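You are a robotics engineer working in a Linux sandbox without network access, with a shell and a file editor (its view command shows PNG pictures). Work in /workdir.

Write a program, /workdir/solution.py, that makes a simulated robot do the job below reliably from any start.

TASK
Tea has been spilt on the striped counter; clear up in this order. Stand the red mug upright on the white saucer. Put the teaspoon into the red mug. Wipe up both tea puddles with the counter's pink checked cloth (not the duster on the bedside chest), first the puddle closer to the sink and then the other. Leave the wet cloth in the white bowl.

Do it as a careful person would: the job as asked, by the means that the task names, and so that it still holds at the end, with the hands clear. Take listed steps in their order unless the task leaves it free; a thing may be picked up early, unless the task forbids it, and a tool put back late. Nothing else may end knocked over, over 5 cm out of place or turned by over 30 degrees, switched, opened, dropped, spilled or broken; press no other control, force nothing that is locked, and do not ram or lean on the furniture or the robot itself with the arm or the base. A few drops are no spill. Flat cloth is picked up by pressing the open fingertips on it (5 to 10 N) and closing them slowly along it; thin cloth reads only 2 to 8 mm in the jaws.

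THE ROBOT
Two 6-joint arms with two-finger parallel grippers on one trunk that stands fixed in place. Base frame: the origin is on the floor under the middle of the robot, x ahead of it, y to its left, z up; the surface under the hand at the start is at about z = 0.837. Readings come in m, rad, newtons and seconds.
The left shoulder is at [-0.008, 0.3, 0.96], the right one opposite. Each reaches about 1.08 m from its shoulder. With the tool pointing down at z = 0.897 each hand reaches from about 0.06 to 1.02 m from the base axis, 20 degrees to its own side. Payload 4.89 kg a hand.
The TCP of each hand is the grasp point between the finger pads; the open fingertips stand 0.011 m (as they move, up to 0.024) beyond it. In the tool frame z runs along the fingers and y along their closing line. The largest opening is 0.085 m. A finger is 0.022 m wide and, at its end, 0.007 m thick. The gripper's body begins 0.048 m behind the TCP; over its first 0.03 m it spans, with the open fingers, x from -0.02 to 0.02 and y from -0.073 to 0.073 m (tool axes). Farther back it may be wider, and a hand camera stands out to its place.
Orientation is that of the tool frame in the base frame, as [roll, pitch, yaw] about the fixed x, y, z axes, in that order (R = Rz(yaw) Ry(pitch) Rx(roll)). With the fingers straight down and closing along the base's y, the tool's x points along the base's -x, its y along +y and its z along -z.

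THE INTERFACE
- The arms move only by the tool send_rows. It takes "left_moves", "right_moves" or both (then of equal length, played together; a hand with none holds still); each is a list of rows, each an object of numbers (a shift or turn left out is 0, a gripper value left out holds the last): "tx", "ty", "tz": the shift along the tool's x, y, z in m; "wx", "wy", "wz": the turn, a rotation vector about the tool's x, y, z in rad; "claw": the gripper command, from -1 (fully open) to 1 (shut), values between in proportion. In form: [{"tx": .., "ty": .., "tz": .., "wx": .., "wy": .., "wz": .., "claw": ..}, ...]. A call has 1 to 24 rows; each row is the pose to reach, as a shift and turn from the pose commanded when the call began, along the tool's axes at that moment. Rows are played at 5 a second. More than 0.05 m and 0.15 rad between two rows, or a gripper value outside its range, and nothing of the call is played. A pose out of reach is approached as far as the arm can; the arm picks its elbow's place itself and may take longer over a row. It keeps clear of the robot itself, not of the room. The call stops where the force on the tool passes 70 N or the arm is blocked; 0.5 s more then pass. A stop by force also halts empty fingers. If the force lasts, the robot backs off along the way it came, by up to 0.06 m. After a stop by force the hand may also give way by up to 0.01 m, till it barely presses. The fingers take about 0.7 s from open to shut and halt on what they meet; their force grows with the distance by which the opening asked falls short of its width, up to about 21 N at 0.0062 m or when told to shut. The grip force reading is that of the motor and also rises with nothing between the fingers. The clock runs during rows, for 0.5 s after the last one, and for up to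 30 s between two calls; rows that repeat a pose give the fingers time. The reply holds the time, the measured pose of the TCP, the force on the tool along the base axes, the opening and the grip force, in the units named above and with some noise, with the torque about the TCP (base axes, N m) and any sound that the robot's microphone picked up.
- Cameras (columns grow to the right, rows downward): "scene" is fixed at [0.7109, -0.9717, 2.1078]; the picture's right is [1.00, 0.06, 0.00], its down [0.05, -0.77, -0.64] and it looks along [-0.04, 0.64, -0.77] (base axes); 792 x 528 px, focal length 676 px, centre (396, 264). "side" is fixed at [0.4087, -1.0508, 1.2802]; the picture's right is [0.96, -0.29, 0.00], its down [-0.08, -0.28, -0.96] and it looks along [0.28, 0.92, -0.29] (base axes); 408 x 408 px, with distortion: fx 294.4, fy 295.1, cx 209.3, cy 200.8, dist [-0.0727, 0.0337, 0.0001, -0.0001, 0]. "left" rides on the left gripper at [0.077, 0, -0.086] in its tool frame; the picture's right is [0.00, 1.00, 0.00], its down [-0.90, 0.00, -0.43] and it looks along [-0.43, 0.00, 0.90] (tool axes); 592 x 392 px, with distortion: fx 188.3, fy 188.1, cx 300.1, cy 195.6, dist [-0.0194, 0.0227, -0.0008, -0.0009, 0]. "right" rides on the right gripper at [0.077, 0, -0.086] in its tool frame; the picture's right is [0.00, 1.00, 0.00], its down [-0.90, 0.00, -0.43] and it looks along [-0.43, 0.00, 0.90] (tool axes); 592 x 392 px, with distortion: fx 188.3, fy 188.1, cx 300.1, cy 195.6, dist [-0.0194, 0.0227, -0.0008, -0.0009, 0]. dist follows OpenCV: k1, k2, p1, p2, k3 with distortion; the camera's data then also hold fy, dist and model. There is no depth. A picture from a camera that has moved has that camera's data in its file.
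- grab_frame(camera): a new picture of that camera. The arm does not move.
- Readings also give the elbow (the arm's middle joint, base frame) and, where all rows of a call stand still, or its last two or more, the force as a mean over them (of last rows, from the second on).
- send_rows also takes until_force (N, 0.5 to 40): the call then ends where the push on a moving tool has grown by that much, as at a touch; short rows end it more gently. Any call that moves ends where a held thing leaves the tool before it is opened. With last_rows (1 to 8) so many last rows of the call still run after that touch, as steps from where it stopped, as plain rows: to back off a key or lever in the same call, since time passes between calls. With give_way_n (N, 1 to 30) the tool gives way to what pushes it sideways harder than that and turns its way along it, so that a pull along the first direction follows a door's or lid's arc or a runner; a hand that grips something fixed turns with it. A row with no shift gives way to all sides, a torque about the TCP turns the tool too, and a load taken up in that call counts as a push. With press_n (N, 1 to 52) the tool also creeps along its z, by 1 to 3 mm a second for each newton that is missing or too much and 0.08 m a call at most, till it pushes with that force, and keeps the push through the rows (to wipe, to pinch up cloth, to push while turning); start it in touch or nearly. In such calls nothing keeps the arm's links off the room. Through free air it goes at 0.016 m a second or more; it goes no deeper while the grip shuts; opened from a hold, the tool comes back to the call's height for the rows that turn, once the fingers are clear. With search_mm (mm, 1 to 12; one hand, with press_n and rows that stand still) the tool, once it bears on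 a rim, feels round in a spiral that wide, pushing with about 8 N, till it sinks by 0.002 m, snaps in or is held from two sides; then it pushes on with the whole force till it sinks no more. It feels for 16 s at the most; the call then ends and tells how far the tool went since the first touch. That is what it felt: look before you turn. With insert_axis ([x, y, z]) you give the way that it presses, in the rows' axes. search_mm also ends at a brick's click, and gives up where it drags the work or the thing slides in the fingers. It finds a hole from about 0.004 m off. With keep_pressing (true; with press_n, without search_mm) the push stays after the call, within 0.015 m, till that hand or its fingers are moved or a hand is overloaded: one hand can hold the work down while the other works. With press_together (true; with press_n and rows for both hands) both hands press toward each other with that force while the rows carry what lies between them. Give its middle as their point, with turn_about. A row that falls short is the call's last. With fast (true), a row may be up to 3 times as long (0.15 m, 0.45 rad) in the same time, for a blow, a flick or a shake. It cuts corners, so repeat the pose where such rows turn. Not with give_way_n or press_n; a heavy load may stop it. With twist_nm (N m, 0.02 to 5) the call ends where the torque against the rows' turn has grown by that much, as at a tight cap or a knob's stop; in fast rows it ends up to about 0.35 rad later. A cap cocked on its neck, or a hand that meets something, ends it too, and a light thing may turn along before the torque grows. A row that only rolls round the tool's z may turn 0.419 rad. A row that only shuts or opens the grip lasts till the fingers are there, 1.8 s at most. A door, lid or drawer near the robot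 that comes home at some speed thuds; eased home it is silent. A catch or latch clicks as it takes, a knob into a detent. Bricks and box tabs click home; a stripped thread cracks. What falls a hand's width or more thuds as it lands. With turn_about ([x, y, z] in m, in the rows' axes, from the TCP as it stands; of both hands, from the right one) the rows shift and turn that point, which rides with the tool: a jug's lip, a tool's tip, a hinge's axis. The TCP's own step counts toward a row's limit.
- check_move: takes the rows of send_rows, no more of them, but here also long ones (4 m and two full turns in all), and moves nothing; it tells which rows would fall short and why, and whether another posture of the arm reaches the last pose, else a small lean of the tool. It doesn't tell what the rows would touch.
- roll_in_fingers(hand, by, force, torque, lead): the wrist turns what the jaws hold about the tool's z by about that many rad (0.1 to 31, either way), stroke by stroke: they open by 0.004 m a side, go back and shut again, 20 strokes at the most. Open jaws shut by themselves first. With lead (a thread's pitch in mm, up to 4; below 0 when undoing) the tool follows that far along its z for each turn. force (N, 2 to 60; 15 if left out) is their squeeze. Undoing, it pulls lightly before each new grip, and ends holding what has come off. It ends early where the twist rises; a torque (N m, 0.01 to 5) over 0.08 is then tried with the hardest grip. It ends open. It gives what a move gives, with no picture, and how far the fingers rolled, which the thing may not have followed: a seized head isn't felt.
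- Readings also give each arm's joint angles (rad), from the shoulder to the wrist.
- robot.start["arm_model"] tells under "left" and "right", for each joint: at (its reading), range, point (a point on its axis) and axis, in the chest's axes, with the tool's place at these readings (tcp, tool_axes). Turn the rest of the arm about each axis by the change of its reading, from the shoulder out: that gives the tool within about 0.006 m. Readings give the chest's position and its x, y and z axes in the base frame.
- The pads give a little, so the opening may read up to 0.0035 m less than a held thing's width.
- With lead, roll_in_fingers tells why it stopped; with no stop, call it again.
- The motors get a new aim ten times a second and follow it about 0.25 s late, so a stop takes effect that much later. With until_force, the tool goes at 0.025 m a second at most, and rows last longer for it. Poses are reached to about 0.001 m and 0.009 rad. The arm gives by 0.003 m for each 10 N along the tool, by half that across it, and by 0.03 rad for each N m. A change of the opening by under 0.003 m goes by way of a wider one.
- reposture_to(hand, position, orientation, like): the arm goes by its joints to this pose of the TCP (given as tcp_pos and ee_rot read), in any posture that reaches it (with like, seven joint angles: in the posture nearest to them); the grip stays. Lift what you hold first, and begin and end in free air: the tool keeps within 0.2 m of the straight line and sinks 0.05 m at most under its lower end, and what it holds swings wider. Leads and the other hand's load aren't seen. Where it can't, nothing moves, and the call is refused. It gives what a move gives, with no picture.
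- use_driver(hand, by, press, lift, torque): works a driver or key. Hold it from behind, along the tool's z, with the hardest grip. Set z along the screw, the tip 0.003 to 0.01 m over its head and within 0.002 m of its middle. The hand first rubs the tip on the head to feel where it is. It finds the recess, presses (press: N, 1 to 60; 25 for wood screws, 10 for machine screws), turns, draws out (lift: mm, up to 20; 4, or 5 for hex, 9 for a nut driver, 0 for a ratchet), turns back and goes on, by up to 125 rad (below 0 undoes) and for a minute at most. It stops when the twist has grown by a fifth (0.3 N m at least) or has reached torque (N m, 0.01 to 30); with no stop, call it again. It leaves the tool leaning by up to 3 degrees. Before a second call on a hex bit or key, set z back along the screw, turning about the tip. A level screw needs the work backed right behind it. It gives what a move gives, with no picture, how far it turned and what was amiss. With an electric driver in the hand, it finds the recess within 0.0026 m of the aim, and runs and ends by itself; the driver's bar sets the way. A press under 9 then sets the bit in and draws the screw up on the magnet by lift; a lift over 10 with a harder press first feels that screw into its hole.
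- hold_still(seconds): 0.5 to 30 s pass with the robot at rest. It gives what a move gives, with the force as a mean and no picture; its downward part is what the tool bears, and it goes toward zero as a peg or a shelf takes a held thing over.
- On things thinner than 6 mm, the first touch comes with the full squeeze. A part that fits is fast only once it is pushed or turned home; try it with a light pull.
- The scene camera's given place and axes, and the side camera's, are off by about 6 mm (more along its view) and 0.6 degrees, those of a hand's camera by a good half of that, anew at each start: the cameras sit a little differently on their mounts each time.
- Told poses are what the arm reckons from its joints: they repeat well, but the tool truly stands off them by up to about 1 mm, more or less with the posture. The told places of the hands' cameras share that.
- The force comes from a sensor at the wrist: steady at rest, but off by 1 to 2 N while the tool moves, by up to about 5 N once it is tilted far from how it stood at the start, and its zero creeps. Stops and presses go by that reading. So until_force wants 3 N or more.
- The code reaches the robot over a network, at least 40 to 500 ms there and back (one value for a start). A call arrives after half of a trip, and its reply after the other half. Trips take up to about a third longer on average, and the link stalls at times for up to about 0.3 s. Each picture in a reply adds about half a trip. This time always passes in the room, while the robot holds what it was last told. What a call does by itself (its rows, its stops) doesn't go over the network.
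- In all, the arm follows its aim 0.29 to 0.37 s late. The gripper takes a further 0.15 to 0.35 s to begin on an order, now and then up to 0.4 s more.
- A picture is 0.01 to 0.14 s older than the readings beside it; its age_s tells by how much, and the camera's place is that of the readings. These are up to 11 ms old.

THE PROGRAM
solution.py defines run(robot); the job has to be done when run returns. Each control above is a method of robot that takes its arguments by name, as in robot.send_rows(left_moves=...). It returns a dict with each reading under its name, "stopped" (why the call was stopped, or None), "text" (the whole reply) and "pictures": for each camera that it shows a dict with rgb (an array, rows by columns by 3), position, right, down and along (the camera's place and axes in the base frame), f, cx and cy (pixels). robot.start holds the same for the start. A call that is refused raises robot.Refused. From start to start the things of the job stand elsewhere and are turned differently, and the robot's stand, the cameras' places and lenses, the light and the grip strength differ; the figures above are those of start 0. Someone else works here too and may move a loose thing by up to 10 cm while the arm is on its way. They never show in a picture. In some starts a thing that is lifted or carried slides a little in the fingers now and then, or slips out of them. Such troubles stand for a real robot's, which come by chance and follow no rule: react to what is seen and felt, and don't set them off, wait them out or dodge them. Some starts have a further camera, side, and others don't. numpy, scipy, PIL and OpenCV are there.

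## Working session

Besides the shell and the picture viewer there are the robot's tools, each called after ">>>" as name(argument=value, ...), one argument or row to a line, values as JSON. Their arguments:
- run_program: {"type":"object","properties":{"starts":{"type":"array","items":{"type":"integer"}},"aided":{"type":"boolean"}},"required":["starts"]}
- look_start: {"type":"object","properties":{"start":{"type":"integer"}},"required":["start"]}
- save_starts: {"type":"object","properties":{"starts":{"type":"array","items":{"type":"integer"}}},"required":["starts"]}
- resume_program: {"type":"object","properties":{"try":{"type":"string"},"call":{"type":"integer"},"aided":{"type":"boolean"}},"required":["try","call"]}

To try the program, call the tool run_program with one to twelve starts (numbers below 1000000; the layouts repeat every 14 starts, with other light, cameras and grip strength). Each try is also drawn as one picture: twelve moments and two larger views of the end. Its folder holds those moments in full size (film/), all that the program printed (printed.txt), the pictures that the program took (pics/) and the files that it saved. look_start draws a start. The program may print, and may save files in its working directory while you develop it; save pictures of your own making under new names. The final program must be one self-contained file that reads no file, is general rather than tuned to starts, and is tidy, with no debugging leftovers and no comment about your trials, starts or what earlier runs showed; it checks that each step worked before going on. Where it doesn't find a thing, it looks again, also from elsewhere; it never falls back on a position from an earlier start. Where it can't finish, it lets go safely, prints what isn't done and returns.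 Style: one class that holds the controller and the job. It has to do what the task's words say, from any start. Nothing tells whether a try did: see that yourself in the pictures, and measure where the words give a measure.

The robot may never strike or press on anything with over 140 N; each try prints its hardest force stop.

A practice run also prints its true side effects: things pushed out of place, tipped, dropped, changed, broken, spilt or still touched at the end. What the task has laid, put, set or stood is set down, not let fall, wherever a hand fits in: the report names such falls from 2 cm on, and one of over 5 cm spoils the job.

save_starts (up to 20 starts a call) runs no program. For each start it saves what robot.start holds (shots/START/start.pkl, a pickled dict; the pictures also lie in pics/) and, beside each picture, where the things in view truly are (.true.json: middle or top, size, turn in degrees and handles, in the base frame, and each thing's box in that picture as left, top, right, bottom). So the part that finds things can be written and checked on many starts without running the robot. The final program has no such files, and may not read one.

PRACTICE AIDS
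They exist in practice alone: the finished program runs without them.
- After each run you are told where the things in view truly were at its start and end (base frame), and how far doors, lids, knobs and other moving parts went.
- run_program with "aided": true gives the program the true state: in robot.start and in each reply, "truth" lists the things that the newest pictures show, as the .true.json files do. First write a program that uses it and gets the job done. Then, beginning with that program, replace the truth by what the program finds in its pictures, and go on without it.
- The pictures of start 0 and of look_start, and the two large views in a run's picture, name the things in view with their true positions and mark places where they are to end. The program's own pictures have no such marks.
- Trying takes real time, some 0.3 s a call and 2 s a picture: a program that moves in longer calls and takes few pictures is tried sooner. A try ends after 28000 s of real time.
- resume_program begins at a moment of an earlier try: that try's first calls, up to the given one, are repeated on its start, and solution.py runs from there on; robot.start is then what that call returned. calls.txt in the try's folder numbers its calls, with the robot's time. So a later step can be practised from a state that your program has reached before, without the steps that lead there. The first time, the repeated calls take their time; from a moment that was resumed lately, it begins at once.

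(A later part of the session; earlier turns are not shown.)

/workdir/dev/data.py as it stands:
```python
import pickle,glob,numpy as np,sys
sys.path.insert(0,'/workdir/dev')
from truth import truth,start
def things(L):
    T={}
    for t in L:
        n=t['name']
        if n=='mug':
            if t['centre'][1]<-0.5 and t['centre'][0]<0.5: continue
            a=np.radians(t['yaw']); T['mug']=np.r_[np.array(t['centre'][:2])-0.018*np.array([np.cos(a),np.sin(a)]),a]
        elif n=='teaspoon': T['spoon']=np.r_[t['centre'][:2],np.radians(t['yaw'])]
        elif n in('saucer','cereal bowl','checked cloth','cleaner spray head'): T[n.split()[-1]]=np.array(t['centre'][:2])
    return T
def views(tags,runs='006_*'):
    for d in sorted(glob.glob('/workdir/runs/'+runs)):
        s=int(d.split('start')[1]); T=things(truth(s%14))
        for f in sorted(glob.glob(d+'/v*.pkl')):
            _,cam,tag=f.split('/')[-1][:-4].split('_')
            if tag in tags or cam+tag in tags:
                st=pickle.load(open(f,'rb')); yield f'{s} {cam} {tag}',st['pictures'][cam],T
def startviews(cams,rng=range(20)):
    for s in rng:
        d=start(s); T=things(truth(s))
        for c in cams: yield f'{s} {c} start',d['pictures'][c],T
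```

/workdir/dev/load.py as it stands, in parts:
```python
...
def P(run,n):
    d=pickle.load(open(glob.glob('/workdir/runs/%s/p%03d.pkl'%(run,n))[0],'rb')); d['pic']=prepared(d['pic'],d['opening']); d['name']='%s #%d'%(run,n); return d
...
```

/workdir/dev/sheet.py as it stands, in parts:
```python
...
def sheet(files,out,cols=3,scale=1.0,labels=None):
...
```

>>> run_program(
  starts=[1,4,5,6,7,8,9,10,11,12,13],
  aided=true,
)

```text
start 1: the program ran to its end; ended at 149 s after 77 calls; force stops 0; side effects: none; picture: runs/009_start1/film.png
truly, at the start (base frame, m): mug middle [0.888, -0.375, 0.884], turned -30.0 degrees; saucer middle [0.386, -0.202, 0.847], turned -175.0 degrees; teaspoon middle [0.436, 0.106, 0.844], turned -162.0 degrees; checked cloth middle [0.662, 0.363, 0.847], its own corners [[0.591, 0.313, 0.848], [0.587, 0.395, 0.842], [0.587, 0.397, 0.855], [0.584, 0.33, 0.852]], 19% lying open; cereal bowl middle [0.409, 0.402, 0.871], turned 105.0 degrees; cleaner spray trigger middle [0.47, -0.56, 1.014], turned to -0.0 degrees (shut 0.0, open 22.0); cleaner spray head middle [0.492, -0.568, 0.953], turned -20.0 degrees; sink plug middle [0.505, -0.465, 0.851], turned -90.0 degrees; sponge middle [0.39, -0.465, 0.853]; cleaner spray bottle middle [0.51, -0.575, 0.921], turned -20.0 degrees; nozzle cap middle [0.515, -0.675, 1.031], turned -110.0 degrees; mug middle [0.388, -0.567, 0.884], turned 70.0 degrees
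truly, at the end (base frame, m): mug middle [0.402, -0.215, 0.891], turned -34.0 degrees; saucer middle [0.386, -0.202, 0.847], turned -175.0 degrees; teaspoon middle [0.405, -0.217, 0.914], turned 149.0 degrees; checked cloth middle [0.662, 0.363, 0.847], its own corners [[0.591, 0.313, 0.848], [0.587, 0.395, 0.842], [0.587, 0.397, 0.855], [0.584, 0.33, 0.852]], 19% lying open; cereal bowl middle [0.409, 0.402, 0.871], turned 105.0 degrees; cleaner spray head middle [0.492, -0.568, 0.953], turned -20.0 degrees; nozzle cap middle [0.515, -0.675, 1.031], turned -110.0 degrees; cleaner spray trigger middle [0.47, -0.56, 1.014], turned to -0.0 degrees (shut 0.0, open 22.0); washing-up liquid middle [0.515, -0.675, 0.935], turned -110.0 degrees; cleaner spray bottle middle [0.51, -0.575, 0.921], turned -20.0 degrees; mug middle [0.388, -0.567, 0.884], turned 70.0 degrees; tumbler middle [0.39, -0.682, 0.883], turned -90.0 degrees; sponge middle [0.39, -0.465, 0.853]; sink plug middle [0.505, -0.465, 0.851], turned -90.0 degrees
truly, parts that move: cleaner spray trigger turns from 0 (shut) to 22 (open) degrees: -0 at the start, -0 to -0 on the way, -0 at the end; tap nozzle turns from 0 (shut) to 28 (open) degrees: -0 at the start, -0 to -0 on the way, -0 at the end; top counter drawer slides from 0 (shut) to 380 (open) mm: 0 at the start, 0 to 0 on the way, 0 at the end; middle counter drawer slides from 0 (shut) to 380 (open) mm: 0 at the start, 0 to 0 on the way, 0 at the end
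Trying to put the spoon into the mug: stopped in row 7 (right hand): the held thing left the tool; the commanded pose is now the measured one
All done.

start 4: the program ran to its end; ended at 147 s after 83 calls; force stops 0; side effects: none; picture: runs/009_start4/film.png
truly, at the start (base frame, m): mug middle [0.982, -0.269, 0.884], turned 77.0 degrees; saucer middle [0.452, -0.204, 0.847], turned -10.0 degrees; teaspoon middle [0.339, 0.049, 0.844], turned 149.0 degrees; checked cloth middle [0.612, 0.313, 0.847], its own corners [[0.541, 0.263, 0.848], [0.537, 0.345, 0.842], [0.537, 0.347, 0.855], [0.534, 0.28, 0.852]], 19% lying open; cereal bowl middle [0.346, 0.319, 0.871], turned -154.0 degrees; cleaner spray head middle [0.442, -0.593, 0.953], turned -20.0 degrees; cleaner spray trigger middle [0.42, -0.585, 1.014], turned to -0.0 degrees (shut 0.0, open 22.0); sink plug middle [0.455, -0.489, 0.851], turned -90.0 degrees; cleaner spray bottle middle [0.46, -0.599, 0.921], turned -20.0 degrees; sponge middle [0.34, -0.489, 0.853]; nozzle cap middle [0.465, -0.699, 1.031], turned -110.0 degrees
truly, at the end (base frame, m): mug middle [0.46, -0.189, 0.891], turned 71.0 degrees; saucer middle [0.452, -0.204, 0.847], turned -10.0 degrees; teaspoon middle [0.474, -0.219, 0.914], turned 145.0 degrees; checked cloth middle [0.612, 0.313, 0.847], its own corners [[0.541, 0.263, 0.848], [0.537, 0.345, 0.842], [0.537, 0.347, 0.855], [0.534, 0.28, 0.852]], 19% lying open; cereal bowl middle [0.346, 0.319, 0.871], turned -154.0 degrees; cleaner spray head middle [0.442, -0.593, 0.953], turned -20.0 degrees; nozzle cap middle [0.465, -0.699, 1.031], turned -110.0 degrees; cleaner spray trigger middle [0.42, -0.585, 1.014], turned to -0.0 degrees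 (shut 0.0, open 22.0); washing-up liquid middle [0.465, -0.699, 0.935], turned -110.0 degrees; cleaner spray bottle middle [0.46, -0.599, 0.921], turned -20.0 degrees; mug middle [0.338, -0.592, 0.884], turned 70.0 degrees; tumbler middle [0.34, -0.706, 0.883], turned -90.0 degrees; sink plug middle [0.455, -0.489, 0.851], turned -90.0 degrees; sponge middle [0.34, -0.489, 0.853]
truly, parts that move: cleaner spray trigger turns from 0 (shut) to 22 (open) degrees: -0 at the start, -0 to -0 on the way, -0 at the end; tap nozzle turns from 0 (shut) to 28 (open) degrees: -0 at the start, -0 to -0 on the way, -0 at the end; tap hose turns from 0 (shut) to 22 (open) degrees: -0 at the start, -0 to -0 on the way, -0 at the end; top counter drawer slides from 0 (shut) to 380 (open) mm: 0 at the start, 0 to 0 on the way, 0 at the end
All done.

start 5: the program ran to its end; ended at 111 s after 61 calls; force stops 0; side effects: none; picture: runs/009_start5/film.png
truly, at the start (base frame, m): mug middle [0.865, -0.213, 0.884], turned -11.0 degrees; saucer middle [0.484, -0.306, 0.847], turned 136.0 degrees; teaspoon middle [0.516, -0.035, 0.844], turned 80.0 degrees; checked cloth middle [0.662, 0.313, 0.847], its own corners [[0.591, 0.263, 0.848], [0.587, 0.345, 0.842], [0.587, 0.347, 0.855], [0.584, 0.28, 0.852]], 19% lying open; cereal bowl middle [0.449, 0.356, 0.871], turned 17.0 degrees; cleaner spray trigger middle [0.47, -0.625, 1.014], turned to -0.0 degrees (shut 0.0, open 22.0); cleaner spray head middle [0.492, -0.633, 0.953], turned -20.0 degrees; sink plug middle [0.505, -0.529, 0.851], turned -90.0 degrees; sponge middle [0.39, -0.529, 0.853]
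truly, at the end (base frame, m): mug middle [0.501, -0.314, 0.891], turned -12.0 degrees; saucer middle [0.484, -0.306, 0.847], turned 136.0 degrees; teaspoon middle [0.482, -0.334, 0.915], turned 88.0 degrees; checked cloth middle [0.662, 0.313, 0.847], its own corners [[0.591, 0.263, 0.848], [0.587, 0.345, 0.842], [0.587, 0.347, 0.855], [0.584, 0.28, 0.852]], 19% lying open; cereal bowl middle [0.449, 0.356, 0.871], turned 17.0 degrees; cleaner spray head middle [0.492, -0.633, 0.953], turned -20.0 degrees; cleaner spray trigger middle [0.47, -0.625, 1.014], turned to -0.0 degrees (shut 0.0, open 22.0); nozzle cap middle [0.515, -0.739, 1.031], turned -110.0 degrees; cleaner spray bottle middle [0.51, -0.639, 0.921], turned -20.0 degrees; washing-up liquid middle [0.515, -0.739, 0.935], turned -110.0 degrees; mug middle [0.388, -0.632, 0.884], turned 70.0 degrees; tumbler middle [0.39, -0.746, 0.883], turned -90.0 degrees; sponge middle [0.39, -0.529, 0.853]; sink plug middle [0.505, -0.529, 0.851], turned -90.0 degrees
truly, parts that move: cleaner spray trigger turns from 0 (shut) to 22 (open) degrees: -0 at the start, -0 to -0 on the way, -0 at the end; tap nozzle turns from 0 (shut) to 28 (open) degrees: -0 at the start, -0 to -0 on the way, -0 at the end; top counter drawer slides from 0 (shut) to 380 (open) mm: 0 at the start, 0 to 0 on the way, 0 at the end; middle counter drawer slides from 0 (shut) to 380 (open) mm: 0 at the start, 0 to 0 on the way, 0 at the end
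All done.

start 6: the program ran to its end; ended at 126 s after 59 calls; force stops 0; side effects: none; picture: runs/009_start6/film.png
truly, at the start (base frame, m): mug middle [0.838, -0.072, 0.884], turned 52.0 degrees; saucer middle [0.472, -0.368, 0.847], turned -164.0 degrees; teaspoon middle [0.533, -0.094, 0.844], turned 74.0 degrees; checked cloth middle [0.662, 0.313, 0.847], its own corners [[0.591, 0.263, 0.848], [0.587, 0.345, 0.842], [0.587, 0.347, 0.855], [0.584, 0.28, 0.852]], 19% lying open; cereal bowl middle [0.423, 0.374, 0.871], turned -43.0 degrees; cleaner spray trigger middle [0.47, -0.624, 1.014], turned to -0.0 degrees (shut 0.0, open 22.0); cleaner spray head middle [0.492, -0.632, 0.953], turned -20.0 degrees
truly, at the end (base frame, m): mug middle [0.486, -0.358, 0.891], turned 48.0 degrees; saucer middle [0.472, -0.368, 0.847], turned -164.0 degrees; teaspoon middle [0.466, -0.392, 0.914], turned 66.0 degrees; checked cloth middle [0.662, 0.313, 0.847], its own corners [[0.591, 0.263, 0.848], [0.587, 0.345, 0.842], [0.587, 0.347, 0.855], [0.584, 0.28, 0.852]], 19% lying open; cereal bowl middle [0.423, 0.374, 0.871], turned -43.0 degrees; cleaner spray head middle [0.492, -0.632, 0.953], turned -20.0 degrees; nozzle cap middle [0.515, -0.738, 1.031], turned -110.0 degrees; cleaner spray bottle middle [0.51, -0.638, 0.921], turned -20.0 degrees; washing-up liquid middle [0.515, -0.738, 0.935], turned -110.0 degrees; mug middle [0.388, -0.631, 0.884], turned 70.0 degrees; tumbler middle [0.39, -0.745, 0.883], turned -90.0 degrees; sponge middle [0.39, -0.528, 0.853]; sink plug middle [0.505, -0.528, 0.851], turned -90.0 degrees
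truly, parts that move: cleaner spray trigger turns from 0 (shut) to 22 (open) degrees: -0 at the start, -0 to -0 on the way, -0 at the end; tap nozzle turns from 0 (shut) to 28 (open) degrees: -0 at the start, -0 to -0 on the way, -0 at the end; top counter drawer slides from 0 (shut) to 380 (open) mm: 0 at the start, 0 to 0 on the way, 0 at the end; middle counter drawer slides from 0 (shut) to 380 (open) mm: 0 at the start, 0 to 0 on the way, 0 at the end
All done.

start 7: the program ran to its end; ended at 114 s after 59 calls; force stops 0; side effects: none; picture: runs/009_start7/film.png
truly, at the start (base frame, m): mug middle [0.939, -0.411, 0.884], turned -155.0 degrees; saucer middle [0.577, -0.296, 0.847], turned -142.0 degrees; teaspoon middle [0.441, 0.057, 0.844], turned -156.0 degrees; checked cloth middle [0.662, 0.363, 0.847], its own corners [[0.591, 0.313, 0.848], [0.587, 0.395, 0.842], [0.587, 0.397, 0.855], [0.584, 0.33, 0.852]], 19% lying open; cereal bowl middle [0.38, 0.259, 0.871], turned 98.0 degrees; cleaner spray trigger middle [0.47, -0.572, 1.014], turned to -0.0 degrees (shut 0.0, open 22.0); cleaner spray head middle [0.492, -0.58, 0.953], turned -20.0 degrees
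truly, at the end (base frame, m): mug middle [0.56, -0.304, 0.891], turned -153.0 degrees; saucer middle [0.577, -0.296, 0.847], turned -142.0 degrees; teaspoon middle [0.596, -0.291, 0.913], turned -160.0 degrees; checked cloth middle [0.662, 0.363, 0.847], its own corners [[0.591, 0.313, 0.848], [0.587, 0.395, 0.842], [0.587, 0.397, 0.855], [0.584, 0.33, 0.852]], 19% lying open; cereal bowl middle [0.38, 0.259, 0.871], turned 98.0 degrees; cleaner spray head middle [0.492, -0.58, 0.953], turned -20.0 degrees; nozzle cap middle [0.515, -0.686, 1.031], turned -110.0 degrees; cleaner spray trigger middle [0.47, -0.572, 1.014], turned to -0.0 degrees (shut 0.0, open 22.0); washing-up liquid middle [0.515, -0.686, 0.935], turned -110.0 degrees; cleaner spray bottle middle [0.51, -0.586, 0.921], turned -20.0 degrees; mug middle [0.388, -0.579, 0.884], turned 70.0 degrees; tumbler middle [0.39, -0.693, 0.883], turned -90.0 degrees; sponge middle [0.39, -0.476, 0.853]; sink plug middle [0.505, -0.476, 0.851], turned -90.0 degrees
truly, parts that move: cleaner spray trigger turns from 0 (shut) to 22 (open) degrees: -0 at the start, -0 to -0 on the way, -0 at the end; tap nozzle turns from 0 (shut) to 28 (open) degrees: -0 at the start, -0 to -0 on the way, -0 at the end; top counter drawer slides from 0 (shut) to 380 (open) mm: 0 at the start, 0 to 0 on the way, 0 at the end; middle counter drawer slides from 0 (shut) to 380 (open) mm: 0 at the start, 0 to 0 on the way, 0 at the end
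All done.

start 8: the program crashed; ended at 206 s after 97 calls; force stops 0; side effects: none; picture: runs/009_start8/film.png
truly, at the start (base frame, m): mug middle [0.963, -0.126, 0.884], turned -30.0 degrees; saucer middle [0.459, -0.297, 0.847], turned -150.0 degrees; teaspoon middle [0.389, 0.054, 0.844], turned -123.0 degrees; checked cloth middle [0.662, 0.413, 0.847], its own corners [[0.591, 0.363, 0.848], [0.587, 0.445, 0.842], [0.587, 0.447, 0.855], [0.584, 0.38, 0.852]], 19% lying open; cereal bowl middle [0.476, 0.44, 0.871], turned 62.0 degrees
truly, at the end (base frame, m): mug middle [0.484, -0.301, 0.891], turned -9.0 degrees; saucer middle [0.459, -0.297, 0.847], turned -151.0 degrees; teaspoon middle [0.453, -0.255, 0.857], turned 27.0 degrees; checked cloth middle [0.662, 0.413, 0.847], its own corners [[0.591, 0.363, 0.848], [0.587, 0.445, 0.842], [0.587, 0.447, 0.855], [0.584, 0.38, 0.852]], 19% lying open; cereal bowl middle [0.476, 0.44, 0.871], turned 62.0 degrees; top counter drawer middle [0.537, -0.114, 0.685], slid to 0.0 (shut 0.0, open 0.38)
truly, parts that move: cleaner spray trigger turns from 0 (shut) to 22 (open) degrees: -0 at the start, -0 to -0 on the way, -0 at the end; tap nozzle turns from 0 (shut) to 28 (open) degrees: -0 at the start, -0 to -0 on the way, -0 at the end; top counter drawer slides from 0 (shut) to 380 (open) mm: 0 at the start, 0 to 0 on the way, 0 at the end; middle counter drawer slides from 0 (shut) to 380 (open) mm: 0 at the start, 0 to 0 on the way, 0 at the end
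ger under the hand
Trying to put the spoon into the mug: the spoon is not to be seen
Traceback (most recent call last):
  File "solution.py", line 1004, in attempt
    step()
    ~~~~^^
  File "solution.py", line 899, in spoon_into_mug
    hand, end = self.take_spoon()
                ~~~~~~~~~~~~~~~^^
  File "solution.py", line 860, in take_spoon
    spoon = self.locate("right" if self.seen.get("spoon", (0, 0))[1] < 0.2 else "left", "spoon")
  File "solution.py", line 775, in locate
    raise RuntimeError(f"the {name} is not to be seen")
RuntimeError: the spoon is not to be seen

During handling of the above exception, another exception occurred:

Traceback (most recent call last):
  File "solution.py", line 1028, in run
    TeaCleanup(robot).run()
    ~~~~~~~~~~~~~~~~~~~~~^^
  File "solution.py", line 1020, in run
    while steps and self.attempt(*steps[0]):
                    ~~~~~~~~~~~~^^^^^^^^^^^
  File "solution.py", line 1010, in attempt
    self.put_back(hand)
    ~~~~~~~~~~~~~^^^^^^
  File "solution.py", line 717, in put_back
    self.release(hand, max(self.opening(hand), 0.04), np.clip(1.05 - self.pose(hand)[2], 0, 0.1))
    ~~~~~~~~~~~~^^^^^^^^^^^^^^^^^^^^^^^^^^^^^^^^^^^^^^^^^^^^^^^^^^^^^^^^^^^^^^^^^^^^^^^^^^^^^^^^^
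  File "solution.py", line 708, in release
    self.move(hand, opening=np.linspace(min(self.opening(hand), opening), opening, 4), wait=4)
    ~~~~~~~~~^^^^^^^^^^^^^^^^^^^^^^^^^^^^^^^^^^^^^^^^^^^^^^^^^^^^^^^^^^^^^^^^^^^^^^^^^^^^^^^^^
  File "solution.py", line 655, in move
    return self.play(hand, np.array(poses[1:] + poses[-1:] * wait or poses), **options)
           ~~~~~~~~~^^^^^^^^^^^^^^^^^^^^^^^^^^^^^^^^^^^^^^^^^^^^^^^^^^^^^^^^^^^^^^^^^^^
  File "solution.py", line 1052, in p
    try: return play(s, hand, poses, opening, **kw)
                ~~~~^^^^^^^^^^^^^^^^^^^^^^^^^^^^^^^
  File "solution.py", line 642, in play
    self.state = self.robot.send_rows(**{f"{hand}_moves": rows}, **options)
                 ~~~~~~~~~~~~~~~~~~~~^^^^^^^^^^^^^^^^^^^^^^^^^^^^^^^^^^^^^^
Refused: -1.0070588235294116 is not a number from -1 to 1

start 9: the program ran to its end; ended at 160 s after 80 calls; force stops 0; side effects: none; picture: runs/009_start9/film.png
truly, at the start (base frame, m): mug middle [0.824, -0.37, 0.884], turned -139.0 degrees; saucer middle [0.421, -0.166, 0.847], turned -137.0 degrees; teaspoon middle [0.437, 0.004, 0.844], turned 32.0 degrees; checked cloth middle [0.662, 0.313, 0.847], its own corners [[0.591, 0.263, 0.848], [0.587, 0.345, 0.842], [0.587, 0.347, 0.855], [0.584, 0.28, 0.852]], 19% lying open; cereal bowl middle [0.429, 0.409, 0.871], turned 2.0 degrees; cleaner spray trigger middle [0.47, -0.625, 1.014], turned to -0.0 degrees (shut 0.0, open 22.0); cleaner spray head middle [0.492, -0.633, 0.953], turned -20.0 degrees; sink plug middle [0.505, -0.53, 0.851], turned -90.0 degrees; sponge middle [0.39, -0.53, 0.853]; cleaner spray bottle middle [0.51, -0.64, 0.921], turned -20.0 degrees
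truly, at the end (base frame, m): mug middle [0.408, -0.174, 0.891], turned -140.0 degrees; saucer middle [0.421, -0.166, 0.847], turned -137.0 degrees; teaspoon middle [0.437, 0.004, 0.844], turned 32.0 degrees; checked cloth middle [0.662, 0.313, 0.847], its own corners [[0.591, 0.263, 0.848], [0.587, 0.345, 0.842], [0.587, 0.347, 0.855], [0.584, 0.28, 0.852]], 19% lying open; cereal bowl middle [0.429, 0.409, 0.871], turned 2.0 degrees; cleaner spray head middle [0.492, -0.633, 0.953], turned -20.0 degrees; cleaner spray trigger middle [0.47, -0.625, 1.014], turned to -0.0 degrees (shut 0.0, open 22.0); nozzle cap middle [0.515, -0.74, 1.031], turned -110.0 degrees; cleaner spray bottle middle [0.51, -0.64, 0.921], turned -20.0 degrees; washing-up liquid middle [0.515, -0.74, 0.935], turned -110.0 degrees; mug middle [0.388, -0.633, 0.884], turned 70.0 degrees; tumbler middle [0.39, -0.747, 0.883], turned -90.0 degrees; sponge middle [0.39, -0.53, 0.853]; sink plug middle [0.505, -0.53, 0.851], turned -90.0 degrees
truly, parts that move: cleaner spray trigger turns from 0 (shut) to 22 (open) degrees: -0 at the start, -0 to -0 on the way, -0 at the end; tap nozzle turns from 0 (shut) to 28 (open) degrees: -0 at the start, -0 to -0 on the way, -0 at the end; top counter drawer slides from 0 (shut) to 380 (open) mm: 0 at the start, 0 to 0 on the way, 0 at the end
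Trying to put the spoon into the mug: the spoon is no longer under the hand
Trying to put the spoon into the mug: the spoon is no longer under the hand
Trying to put the spoon into the mug: the spoon is no longer under the hand
Trying to put the spoon into the mug: the spoon is no longer under the hand
Not done: put the spoon into the mug; wipe the puddle nearer the sink; wipe the other puddle; leave the cloth in the bowl

start 10: the program ran to its end; ended at 132 s after 59 calls; force stops 0; side effects: none; picture: runs/009_start10/film.png
truly, at the start (base frame, m): mug middle [0.987, -0.377, 0.884], turned 34.0 degrees; saucer middle [0.474, -0.293, 0.847], turned -24.0 degrees; teaspoon middle [0.39, 0.007, 0.844], turned -51.0 degrees; checked cloth middle [0.662, 0.363, 0.847], its own corners [[0.591, 0.313, 0.848], [0.587, 0.395, 0.842], [0.587, 0.397, 0.855], [0.584, 0.33, 0.852]], 19% lying open; cereal bowl middle [0.434, 0.286, 0.871], turned 145.0 degrees; cleaner spray head middle [0.492, -0.606, 0.953], turned -20.0 degrees; cleaner spray trigger middle [0.47, -0.598, 1.014], turned to -0.0 degrees (shut 0.0, open 22.0); sink plug middle [0.505, -0.502, 0.851], turned -90.0 degrees; sponge middle [0.39, -0.502, 0.853]; cleaner spray bottle middle [0.51, -0.612, 0.921], turned -20.0 degrees
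truly, at the end (base frame, m): mug middle [0.491, -0.294, 0.891], turned 8.0 degrees; saucer middle [0.474, -0.293, 0.847], turned -24.0 degrees; teaspoon middle [0.463, -0.275, 0.915], turned -66.0 degrees; checked cloth middle [0.662, 0.363, 0.847], its own corners [[0.591, 0.313, 0.848], [0.587, 0.395, 0.842], [0.587, 0.397, 0.855], [0.584, 0.33, 0.852]], 19% lying open; cereal bowl middle [0.434, 0.286, 0.871], turned 145.0 degrees; cleaner spray head middle [0.492, -0.606, 0.953], turned -20.0 degrees; cleaner spray trigger middle [0.47, -0.598, 1.014], turned to -0.0 degrees (shut 0.0, open 22.0); nozzle cap middle [0.515, -0.712, 1.031], turned -110.0 degrees; cleaner spray bottle middle [0.51, -0.612, 0.921], turned -20.0 degrees; washing-up liquid middle [0.515, -0.712, 0.935], turned -110.0 degrees; mug middle [0.388, -0.605, 0.884], turned 70.0 degrees; tumbler middle [0.39, -0.719, 0.883], turned -90.0 degrees; sponge middle [0.39, -0.502, 0.853]; sink plug middle [0.505, -0.502, 0.851], turned -90.0 degrees
truly, parts that move: cleaner spray trigger turns from 0 (shut) to 22 (open) degrees: -0 at the start, -0 to -0 on the way, -0 at the end; tap nozzle turns from 0 (shut) to 28 (open) degrees: -0 at the start, -0 to -0 on the way, -0 at the end; top counter drawer slides from 0 (shut) to 380 (open) mm: 0 at the start, 0 to 0 on the way, 0 at the end; middle counter drawer slides from 0 (shut) to 380 (open) mm: 0 at the start, 0 to 0 on the way, 0 at the end
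All done.

start 11: the program ran to its end; ended at 112 s after 59 calls; force stops 0; side effects: none; picture: runs/009_start11/film.png
truly, at the start (base frame, m): mug middle [0.835, -0.396, 0.884], turned -18.0 degrees; saucer middle [0.386, -0.303, 0.847], turned 4.0 degrees; teaspoon middle [0.487, 0.124, 0.844], turned 127.0 degrees; checked cloth middle [0.662, 0.363, 0.847], its own corners [[0.591, 0.313, 0.848], [0.587, 0.395, 0.842], [0.587, 0.397, 0.855], [0.584, 0.33, 0.852]], 19% lying open; cereal bowl middle [0.456, 0.361, 0.871], turned -134.0 degrees; cleaner spray head middle [0.525, -0.629, 0.953], turned -20.0 degrees; cleaner spray trigger middle [0.503, -0.621, 1.014], turned to -0.0 degrees (shut 0.0, open 22.0); sink plug middle [0.538, -0.525, 0.851], turned -90.0 degrees; cleaner spray bottle middle [0.543, -0.635, 0.921], turned -20.0 degrees; nozzle cap middle [0.548, -0.735, 1.031], turned -110.0 degrees; sponge middle [0.423, -0.525, 0.853]; mug middle [0.421, -0.628, 0.884], turned 70.0 degrees; washing-up liquid middle [0.548, -0.735, 0.935], turned -110.0 degrees
truly, at the end (base frame, m): mug middle [0.403, -0.305, 0.891], turned -15.0 degrees; saucer middle [0.386, -0.303, 0.847], turned 4.0 degrees; teaspoon middle [0.394, -0.318, 0.913], turned 110.0 degrees; checked cloth middle [0.662, 0.363, 0.847], its own corners [[0.591, 0.313, 0.848], [0.587, 0.395, 0.842], [0.587, 0.397, 0.855], [0.584, 0.33, 0.852]], 19% lying open; cereal bowl middle [0.456, 0.361, 0.871], turned -134.0 degrees; cleaner spray head middle [0.525, -0.629, 0.953], turned -20.0 degrees; cleaner spray trigger middle [0.503, -0.621, 1.014], turned to -0.0 degrees (shut 0.0, open 22.0); nozzle cap middle [0.548, -0.735, 1.031], turned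 -110.0 degrees; cleaner spray bottle middle [0.543, -0.635, 0.921], turned -20.0 degrees; washing-up liquid middle [0.548, -0.735, 0.935], turned -110.0 degrees; mug middle [0.421, -0.628, 0.884], turned 70.0 degrees; tumbler middle [0.423, -0.742, 0.883], turned -90.0 degrees; sponge middle [0.423, -0.525, 0.853]; sink plug middle [0.538, -0.525, 0.851], turned -90.0 degrees
truly, parts that move: cleaner spray trigger turns from 0 (shut) to 22 (open) degrees: -0 at the start, -0 to -0 on the way, -0 at the end; tap nozzle turns from 0 (shut) to 28 (open) degrees: -0 at the start, -0 to -0 on the way, -0 at the end; top counter drawer slides from 0 (shut) to 380 (open) mm: 0 at the start, 0 to 0 on the way, 0 at the end; middle counter drawer slides from 0 (shut) to 380 (open) mm: 0 at the start, 0 to 0 on the way, 0 at the end
All done.

start 12: the program ran to its end; ended at 124 s after 59 calls; force stops 0; side effects: none; picture: runs/009_start12/film.png
truly, at the start (base frame, m): mug middle [0.759, -0.341, 0.884], turned -58.0 degrees; saucer middle [0.457, -0.233, 0.847], turned 167.0 degrees; teaspoon middle [0.523, 0.09, 0.844], turned 67.0 degrees; checked cloth middle [0.712, 0.413, 0.847], its own corners [[0.641, 0.363, 0.848], [0.637, 0.445, 0.842], [0.637, 0.447, 0.855], [0.634, 0.38, 0.852]], 19% lying open; cereal bowl middle [0.52, 0.403, 0.871], turned -46.0 degrees; cleaner spray trigger middle [0.52, -0.53, 1.014], turned to -0.0 degrees (shut 0.0, open 22.0); cleaner spray head middle [0.542, -0.538, 0.953], turned -20.0 degrees; sponge middle [0.44, -0.434, 0.853]; sink plug middle [0.555, -0.434, 0.851], turned -90.0 degrees; cleaner spray bottle middle [0.56, -0.544, 0.921], turned -20.0 degrees; tap nozzle middle [0.991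, 0.518, 1.048], turned to -0.0 degrees (shut 0.0, open 28.0)
truly, at the end (base frame, m): mug middle [0.467, -0.246, 0.891], turned -56.0 degrees; saucer middle [0.457, -0.233, 0.847], turned 167.0 degrees; teaspoon middle [0.457, -0.252, 0.914], turned 85.0 degrees; checked cloth middle [0.712, 0.413, 0.847], its own corners [[0.641, 0.363, 0.848], [0.637, 0.445, 0.842], [0.637, 0.447, 0.855], [0.634, 0.38, 0.852]], 19% lying open; cereal bowl middle [0.52, 0.403, 0.871], turned -46.0 degrees; nozzle cap middle [0.565, -0.644, 1.031], turned -110.0 degrees; cleaner spray head middle [0.542, -0.538, 0.953], turned -20.0 degrees; cleaner spray trigger middle [0.52, -0.53, 1.014], turned to -0.0 degrees (shut 0.0, open 22.0); washing-up liquid middle [0.565, -0.644, 0.935], turned -110.0 degrees; cleaner spray bottle middle [0.56, -0.544, 0.921], turned -20.0 degrees; mug middle [0.438, -0.537, 0.884], turned 70.0 degrees; tumbler middle [0.44, -0.651, 0.883], turned -90.0 degrees; sponge middle [0.44, -0.434, 0.853]
truly, parts that move: cleaner spray trigger turns from 0 (shut) to 22 (open) degrees: -0 at the start, -0 to -0 on the way, -0 at the end; tap nozzle turns from 0 (shut) to 28 (open) degrees: -0 at the start, -0 to -0 on the way, -0 at the end; top counter drawer slides from 0 (shut) to 380 (open) mm: 0 at the start, 0 to 0 on the way, 0 at the end; middle counter drawer slides from 0 (shut) to 380 (open) mm: 0 at the start, 0 to 0 on the way, 0 at the end
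All done.

start 13: the program ran to its end; ended at 112 s after 60 calls; force stops 0; side effects: none; picture: runs/009_start13/film.png
truly, at the start (base frame, m): mug middle [0.689, -0.283, 0.884], turned -105.0 degrees; saucer middle [0.489, -0.235, 0.847], turned 155.0 degrees; teaspoon middle [0.464, -0.022, 0.844], turned 0.0 degrees; checked cloth middle [0.662, 0.413, 0.847], its own corners [[0.591, 0.363, 0.848], [0.587, 0.445, 0.842], [0.587, 0.447, 0.855], [0.584, 0.38, 0.852]], 19% lying open; cereal bowl middle [0.447, 0.384, 0.871], turned 65.0 degrees; cleaner spray trigger middle [0.494, -0.57, 1.014], turned to -0.0 degrees (shut 0.0, open 22.0); cleaner spray head middle [0.516, -0.578, 0.953], turned -20.0 degrees; sink plug middle [0.529, -0.475, 0.851], turned -90.0 degrees; sponge middle [0.414, -0.475, 0.853]
truly, at the end (base frame, m): mug middle [0.486, -0.248, 0.891], turned -103.0 degrees; saucer middle [0.489, -0.235, 0.847], turned 155.0 degrees; teaspoon middle [0.475, -0.209, 0.917], turned -54.0 degrees; checked cloth middle [0.662, 0.413, 0.847], its own corners [[0.591, 0.363, 0.848], [0.587, 0.445, 0.842], [0.587, 0.447, 0.855], [0.584, 0.38, 0.852]], 19% lying open; cereal bowl middle [0.447, 0.384, 0.871], turned 65.0 degrees; cleaner spray head middle [0.516, -0.578, 0.953], turned -20.0 degrees; nozzle cap middle [0.539, -0.685, 1.031], turned -110.0 degrees; cleaner spray trigger middle [0.494, -0.57, 1.014], turned to -0.0 degrees (shut 0.0, open 22.0); washing-up liquid middle [0.539, -0.685, 0.935], turned -110.0 degrees; cleaner spray bottle middle [0.534, -0.585, 0.921], turned -20.0 degrees; mug middle [0.412, -0.578, 0.884], turned 70.0 degrees; tumbler middle [0.414, -0.692, 0.883], turned -90.0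 degrees; sponge middle [0.414, -0.475, 0.853]; sink plug middle [0.529, -0.475, 0.851], turned -90.0 degrees
truly, parts that move: cleaner spray trigger turns from 0 (shut) to 22 (open) degrees: -0 at the start, -0 to -0 on the way, -0 at the end; tap nozzle turns from 0 (shut) to 28 (open) degrees: -0 at the start, -0 to -0 on the way, -0 at the end; top counter drawer slides from 0 (shut) to 380 (open) mm: 0 at the start, 0 to 0 on the way, 0 at the end; middle counter drawer slides from 0 (shut) to 380 (open) mm: 0 at the start, 0 to 0 on the way, 0 at the end
All done.
```

```bash
cd /workdir; cat > dev/lg.sh <<'E'
#!/bin/bash
# lg.sh run from to : compact log
awk -v a=${2:-0} -v b=${3:-999} '/^#/{n=substr($1,2)+0} n>=a&&n<=b' /workdir/runs/$1/log.txt | sed -E 's/ T \[[^]]*\]//; s/ err [0-9.]+//; s/; the commanded.*//; s/([0-9]\.[0-9]{3})[0-9]/\1/g; s/ +/ /g; s/stopped in row/row/' | cut -c1-${W:-170}
E
chmod +x dev/lg.sh; echo == 1; dev/lg.sh 009_start1 49 58; echo == 8; dev/lg.sh 009_start8 30 70 | grep -v "look\|travel<view"; echo == 9; dev/lg.sh 009_start9 42 46; grep -h SHARE runs/009*/log.txt | cut -c7-11 | tr '\n' ' '; for s in 1 4 5 6 7 8 9 10 11 12 13; do echo; echo -n "$s: "; grep "TRUE mug\|TRUE teas" runs/009_start$s/log.txt | awk '{printf "%s:%s/%s ", substr($2,1,1),$5,$7}' | tr -d ']'; grep "None *$" runs/009_start$s/log.txt | grep find | tr -s ' \n' ' '; done
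```

```text
== 1
#49 90.3 r shut<take_spoon [ 0.475 0.117 0.864 0.297 -0.6 ] F [0.0, -1.1, -0.4] o 0.008 41.7 
#50 91.7 r take_spoon<spoon_into_mug [ 0.475 0.117 0.899 0.297 -0.6 ] F [0.1, -0.7, -1.1] o 0.008 41.3 
#51 94.4 r travel<spoon_into_mug [ 0.443 -0.001 0.898 -0.598 -0.599 ] F [1.0, 0.1, -1.4] o 0.0 33.9 row 7 (right hand): the held thing left the tool
Trying to put the spoon into the mug: row 7 (right hand): the held thing left the tool
#52 97.0 r release<put_back [ 0.443 -0.001 0.898 -0.598 -0.599 ] F [1.2, -0.1, -1.4] o 0.04 0.1 
#53 98.8 r release<put_back [ 0.442 -0.001 0.998 -0.598 -0.595 ] F [0.9, -0.3, -1.7] o 0.04 0.1 
#54 101.4 r travel<spoon_is_in [ 0.416 -0.203 1.041 0.006 -0.051 ] F [0.0, 0.0, 0.0] o 0.084 0.1 
#55 look right
 TRUE teaspoon [0.43, 0.052, 0.844] 165.0 18
SHARE 0.0
#56 104.2 r travel<view [ 0.450 0.105 0.974 -0.000 0.051 ] F [-0.2, -0.2, 0.2] o 0.084 0.1 
#57 look right
 find spoon None 
#58 107.6 r travel<view [0.444 0.116 0.974 0.999 0.052 ] F [-0.1, -0.3, 0.5] o 0.084 0.1 
== 8
#30 63.5 r touch<take_mug [ 0.948 -0.155 0.926 -0.000 0.401 ] F [0.5, -0.5, -0.8] o 0.039 0.1 {'until_force': 4} 
#31 70.8 r shut<take_mug [ 0.948 -0.154 0.926 0.001 0.396 ] F [0.4, -0.4, -0.7] o 0.008 3.0 
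#32 73.0 r take_mug<mug_onto_saucer [ 0.948 -0.155 0.960 0.001 0.398 ] F [-0.2, 0.0, -4.5] o 0.007 19.1 
#33 77.8 r mug_onto_saucer [ 0.480 -0.331 0.960 0.598 0.403 ] F [0.5, 0.4, -4.2] o 0.007 19.3 
 TRUE mug [0.483, -0.299, 0.917] -4.0 5
 find saucer [ 0.461 -0.296] ERR [2.2 0.7]
#35 80.5 r touch<mug_onto_saucer [ 0.480 -0.330 0.937 0.598 0.393 ] F [-0.7, 0.6, -3.7] o 0.007 19.0 {'until_force': 3} row 4 (right hand): touch
#36 82.8 r release<mug_onto_saucer [ 0.480 -0.329 0.937 0.598 0.393 ] F [0.2, 0.6, -1.7] o 0.039 0.0 
#37 84.6 r release<mug_onto_saucer [ 0.479 -0.329 1.008 0.598 0.393 ] F [0.3, 0.3, -1.8] o 0.039 0.1 
 TRUE mug [0.484, -0.301, 0.891] -9.0 0
 find saucer [ 0.461 -0.297] ERR [ 2.8 -0.6]
 find mug [ 0.468 -0.298 -0.628 0.009 ] ERR [2.3 0. ] -27 deg
 find spoon [0.39 0.053 4.151] ERR [ 1. -0.5] 1 deg
#44 98.9 r travel<take_spoon [ 0.410 0.086 0.911 1.006 -0.302 ] F [0.0, 0.0, 1.4] o 0.035 0.1 
 find spoon [0.39 0.054 4.128] ERR [ 1. -0.] -0 deg
#46 101.3 r take_spoon<spoon_into_mug [ 0.412 0.088 0.878 1.010 -0.595 ] F [0.0, 0.1, 3.2] o 0.035 0.1 
#47 103.2 r touch<take_spoon [ 0.412 0.088 0.862 1.012 -0.599 ] F [0.3, -0.6, 4.3] o 0.035 0.5 {'until_force': 3} row 3 (right hand): touch
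#48 104.3 r take_spoon<spoon_into_mug [ 0.412 0.088 0.864 1.012 -0.599 ] F [-0.2, 0.0, 2.4] o 0.035 0.0 
#49 111.5 r shut<take_spoon [ 0.412 0.088 0.864 1.011 -0.606 ] F [-0.1, 0.1, 1.8] o 0.008 3.5 
#50 113.0 r take_spoon<spoon_into_mug [ 0.412 0.088 0.899 1.011 -0.602 ] F [-0.3, -0.3, 1.3] o 0.008 3.1 
#51 115.3 r travel<spoon_into_mug [ 0.438 -0.090 0.899 1.200 -0.602 ] F [0.3, 0.0, 2.1] o 0.008 3.2 
#52 119.5 r spoon_into_mug [ 0.473 -0.284 1.074 1.198 0.651 ] F [-0.5, 2.7, -2.1] o 0.008 3.3 
 TRUE teaspoon [0.487, -0.251, 1.029] 67.0 118
 find mug [ 0.467 -0.298 -0.139 0.009 ] ERR [ 1.6 -0.6] 1 deg
#54 125.5 r touch<spoon_into_mug [ 0.469 -0.293 0.967 1.198 0.651 ] F [-0.6, 3.0, -1.3] o 0.0 18.4 {'until_force': 3} row 14 (right hand): the held thing left the tool
Trying to put the spoon into the mug: row 14 (right hand): the held thing left the tool
#55 128.1 r release<put_back [ 0.469 -0.293 0.967 1.199 0.651 ] F [-0.6, 2.5, -1.3] o 0.039 0.2 
#56 130.0 r release<put_back [ 0.469 -0.293 1.049 1.199 0.649 ] F [-0.3, 2.5, -1.4] o 0.039 0.1 
#57 133.3 r travel<spoon_is_in [ 0.498 -0.297 1.042 -0.001 -0.061 ] F [-0.5, 1.0, 0.4] o 0.084 0.1 
 TRUE teaspoon [0.453, -0.255, 0.857] 27.0 173
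SHARE 0.0
 find spoon [0.312 0.133 4.600] ERR [-141. 388.5] -123 deg
 find spoon [0.311 0.127 4.585] ERR [-142. 382.5] -124 deg
#63 143.7 r travel<take_spoon [ 0.315 0.166 0.912 1.448 -0.302 ] F [-0.3, -0.3, 1.6] o 0.034 0.0 
 find spoon None 
Trying to put the spoon into the mug: the spoon is no longer under the hand
#65 146.8 r release<put_back [ 0.315 0.166 0.912 1.448 -0.3 ] F [-0.4, -0.3, 1.5] o 0.039 0.1 
#66 148.8 r release<put_back [ 0.315 0.166 1.012 1.448 -0.3 ] F [-0.2, 0.1, 1.4] o 0.039 0.0 
#67 152.3 r travel<spoon_is_in [ 0.496 -0.297 1.043 0.001 -0.051 ] F [-0.5, 1.2, -0.3] o 0.085 0.2 
SHARE 0.0
 find spoon [ 0.284 -0.018 4.966] ERR [-168.5 237. ] -102 deg
== 9
#42 92.5 r travel<view [ 0.449 -0.162 1.042 0.001 -0.052 ] F [0.2, -0.4, -0.1] o 0.085 0.1 
#43 look right
#44 95.4 r travel<view [ 0.451 0.004 0.974 -0.001 0.053 ] F [0.3, -0.5, 0.1] o 0.085 0.1 
#45 look right
 find spoon [0.439 0.005 0.546] ERR [2. 1.] -1 deg
#46 99.3 r travel<take_spoon [ 0.473 0.025 0.911 0.543 -0.299 ] F [0.7, -0.2, -0.6] o 0.035 0.0 
0.0 0.210 0.053 0.156 0.119 0.037 0.198 0.128 0.095 0.186 0.0 0.0 0.0 0.0 0.000 
1: m:0.884/0 t:0.844/0 m:0.919/1 m:0.891/0 t:0.844/18 t:1.03/76 t:0.914/69  find spoon None 
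4: m:0.884/0 t:0.844/0 m:0.918/0 m:0.891/0 t:1.031/73 t:0.914/68  find spoon None find spoon None 
5: m:0.884/0 t:0.844/0 m:0.918/2 m:0.891/0 t:0.844/5 t:1.03/76 t:0.915/69  find mug None 
6: m:0.884/0 t:0.844/0 m:0.917/2 m:0.891/0 t:1.032/74 t:0.914/68  find mug None 
7: m:0.884/0 t:0.844/0 m:0.92/1 m:0.891/0 t:1.032/72 t:0.913/66 
8: m:0.884/0 t:0.844/0 m:0.917/5 m:0.891/0 t:1.029/118 t:0.857/173  find spoon None find spoon None 
9: m:0.884/0 t:0.844/0 m:0.884/0 m:0.918/1 m:0.891/0  find spoon None find spoon None find spoon None find spoon None 
10: m:0.884/0 t:0.844/0 m:0.919/1 m:0.891/0 t:1.036/73 t:0.915/70 
11: m:0.884/0 t:0.844/0 m:0.918/1 m:0.891/0 t:1.03/72 t:0.913/65 
12: m:0.884/0 t:0.844/0 m:0.918/2 m:0.891/0 t:1.032/73 t:0.914/67  find mug None 
13: m:0.884/0 t:0.844/0 m:0.915/2 m:0.891/0 t:1.032/77 t:0.917/74 
```

```bash
cd /workdir/dev; grep -B3 "find.*None" ../runs/009_start{1,4,5,6,12}/log.txt | grep "look\|find.*None" | cut -c9-60; cat > t_v.py <<'E'
from load import *
import re
D=[]
for s in (1,4,5,6,12):
    n=None
    for l in open(f'/workdir/runs/009_start{s}/log.txt'):
        if 'look' in l: n=int(l.split()[0][1:])
        if 'find' in l and 'None' in l: D.append(P(f'009_start{s}',n))
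D+=[P('009_start8',53),P('009_start8',58),P('009_start8',60)]
sheet([d['pic']['rgb'] for d in D],'a.png',3,labels=[d['name'] for d in D])
E
python3 t_v.py; ./lg.sh 009_start4 44 52 | grep find; ./lg.sh 009_start1 58 80 | grep "find\|TRUE"; ./lg.sh 009_start5 44 52 | grep "find\|TRUE"
```

```text
009_start1/log.txt-#57 look right
009_start1/log.txt:   find spoon None 
009_start4/log.txt-#22 look right
009_start4/log.txt:   find spoon None 
009_start4/log.txt-#65 look right
009_start4/log.txt:   find spoon None 
009_start5/log.txt-#55 look right
009_start5/log.txt:   find mug None 
009_start6/log.txt-#53 look right
009_start6/log.txt:   find mug None 
009_start12/log.txt-#53 look right
009_start12/log.txt:   find mug None 
 find spoon [0.430 0.053 2.864] ERR [0.5 1. ] -1 deg
 find spoon [0.431 0.055 2.924] ERR [1.5 3.5] 3 deg
 find spoon [0.43 0.053 2.879] ERR [-0. 1.5] 0 deg
 TRUE teaspoon [0.404, -0.217, 1.03] 152.0 76
 find mug [ 0.387 -0.203 2.513 0.009 ] ERR [0.9 1. ] 178 deg
 TRUE teaspoon [0.405, -0.217, 0.914] 149.0 69
 TRUE teaspoon [0.441, -0.014, 0.844] 84.0 5
 find spoon [ 0.441 -0.014 1.466] ERR [ 0.5 -0.5] 0 deg
 find spoon [ 0.441 -0.014 1.466] ERR [ 0.5 -0.5] 0 deg
```

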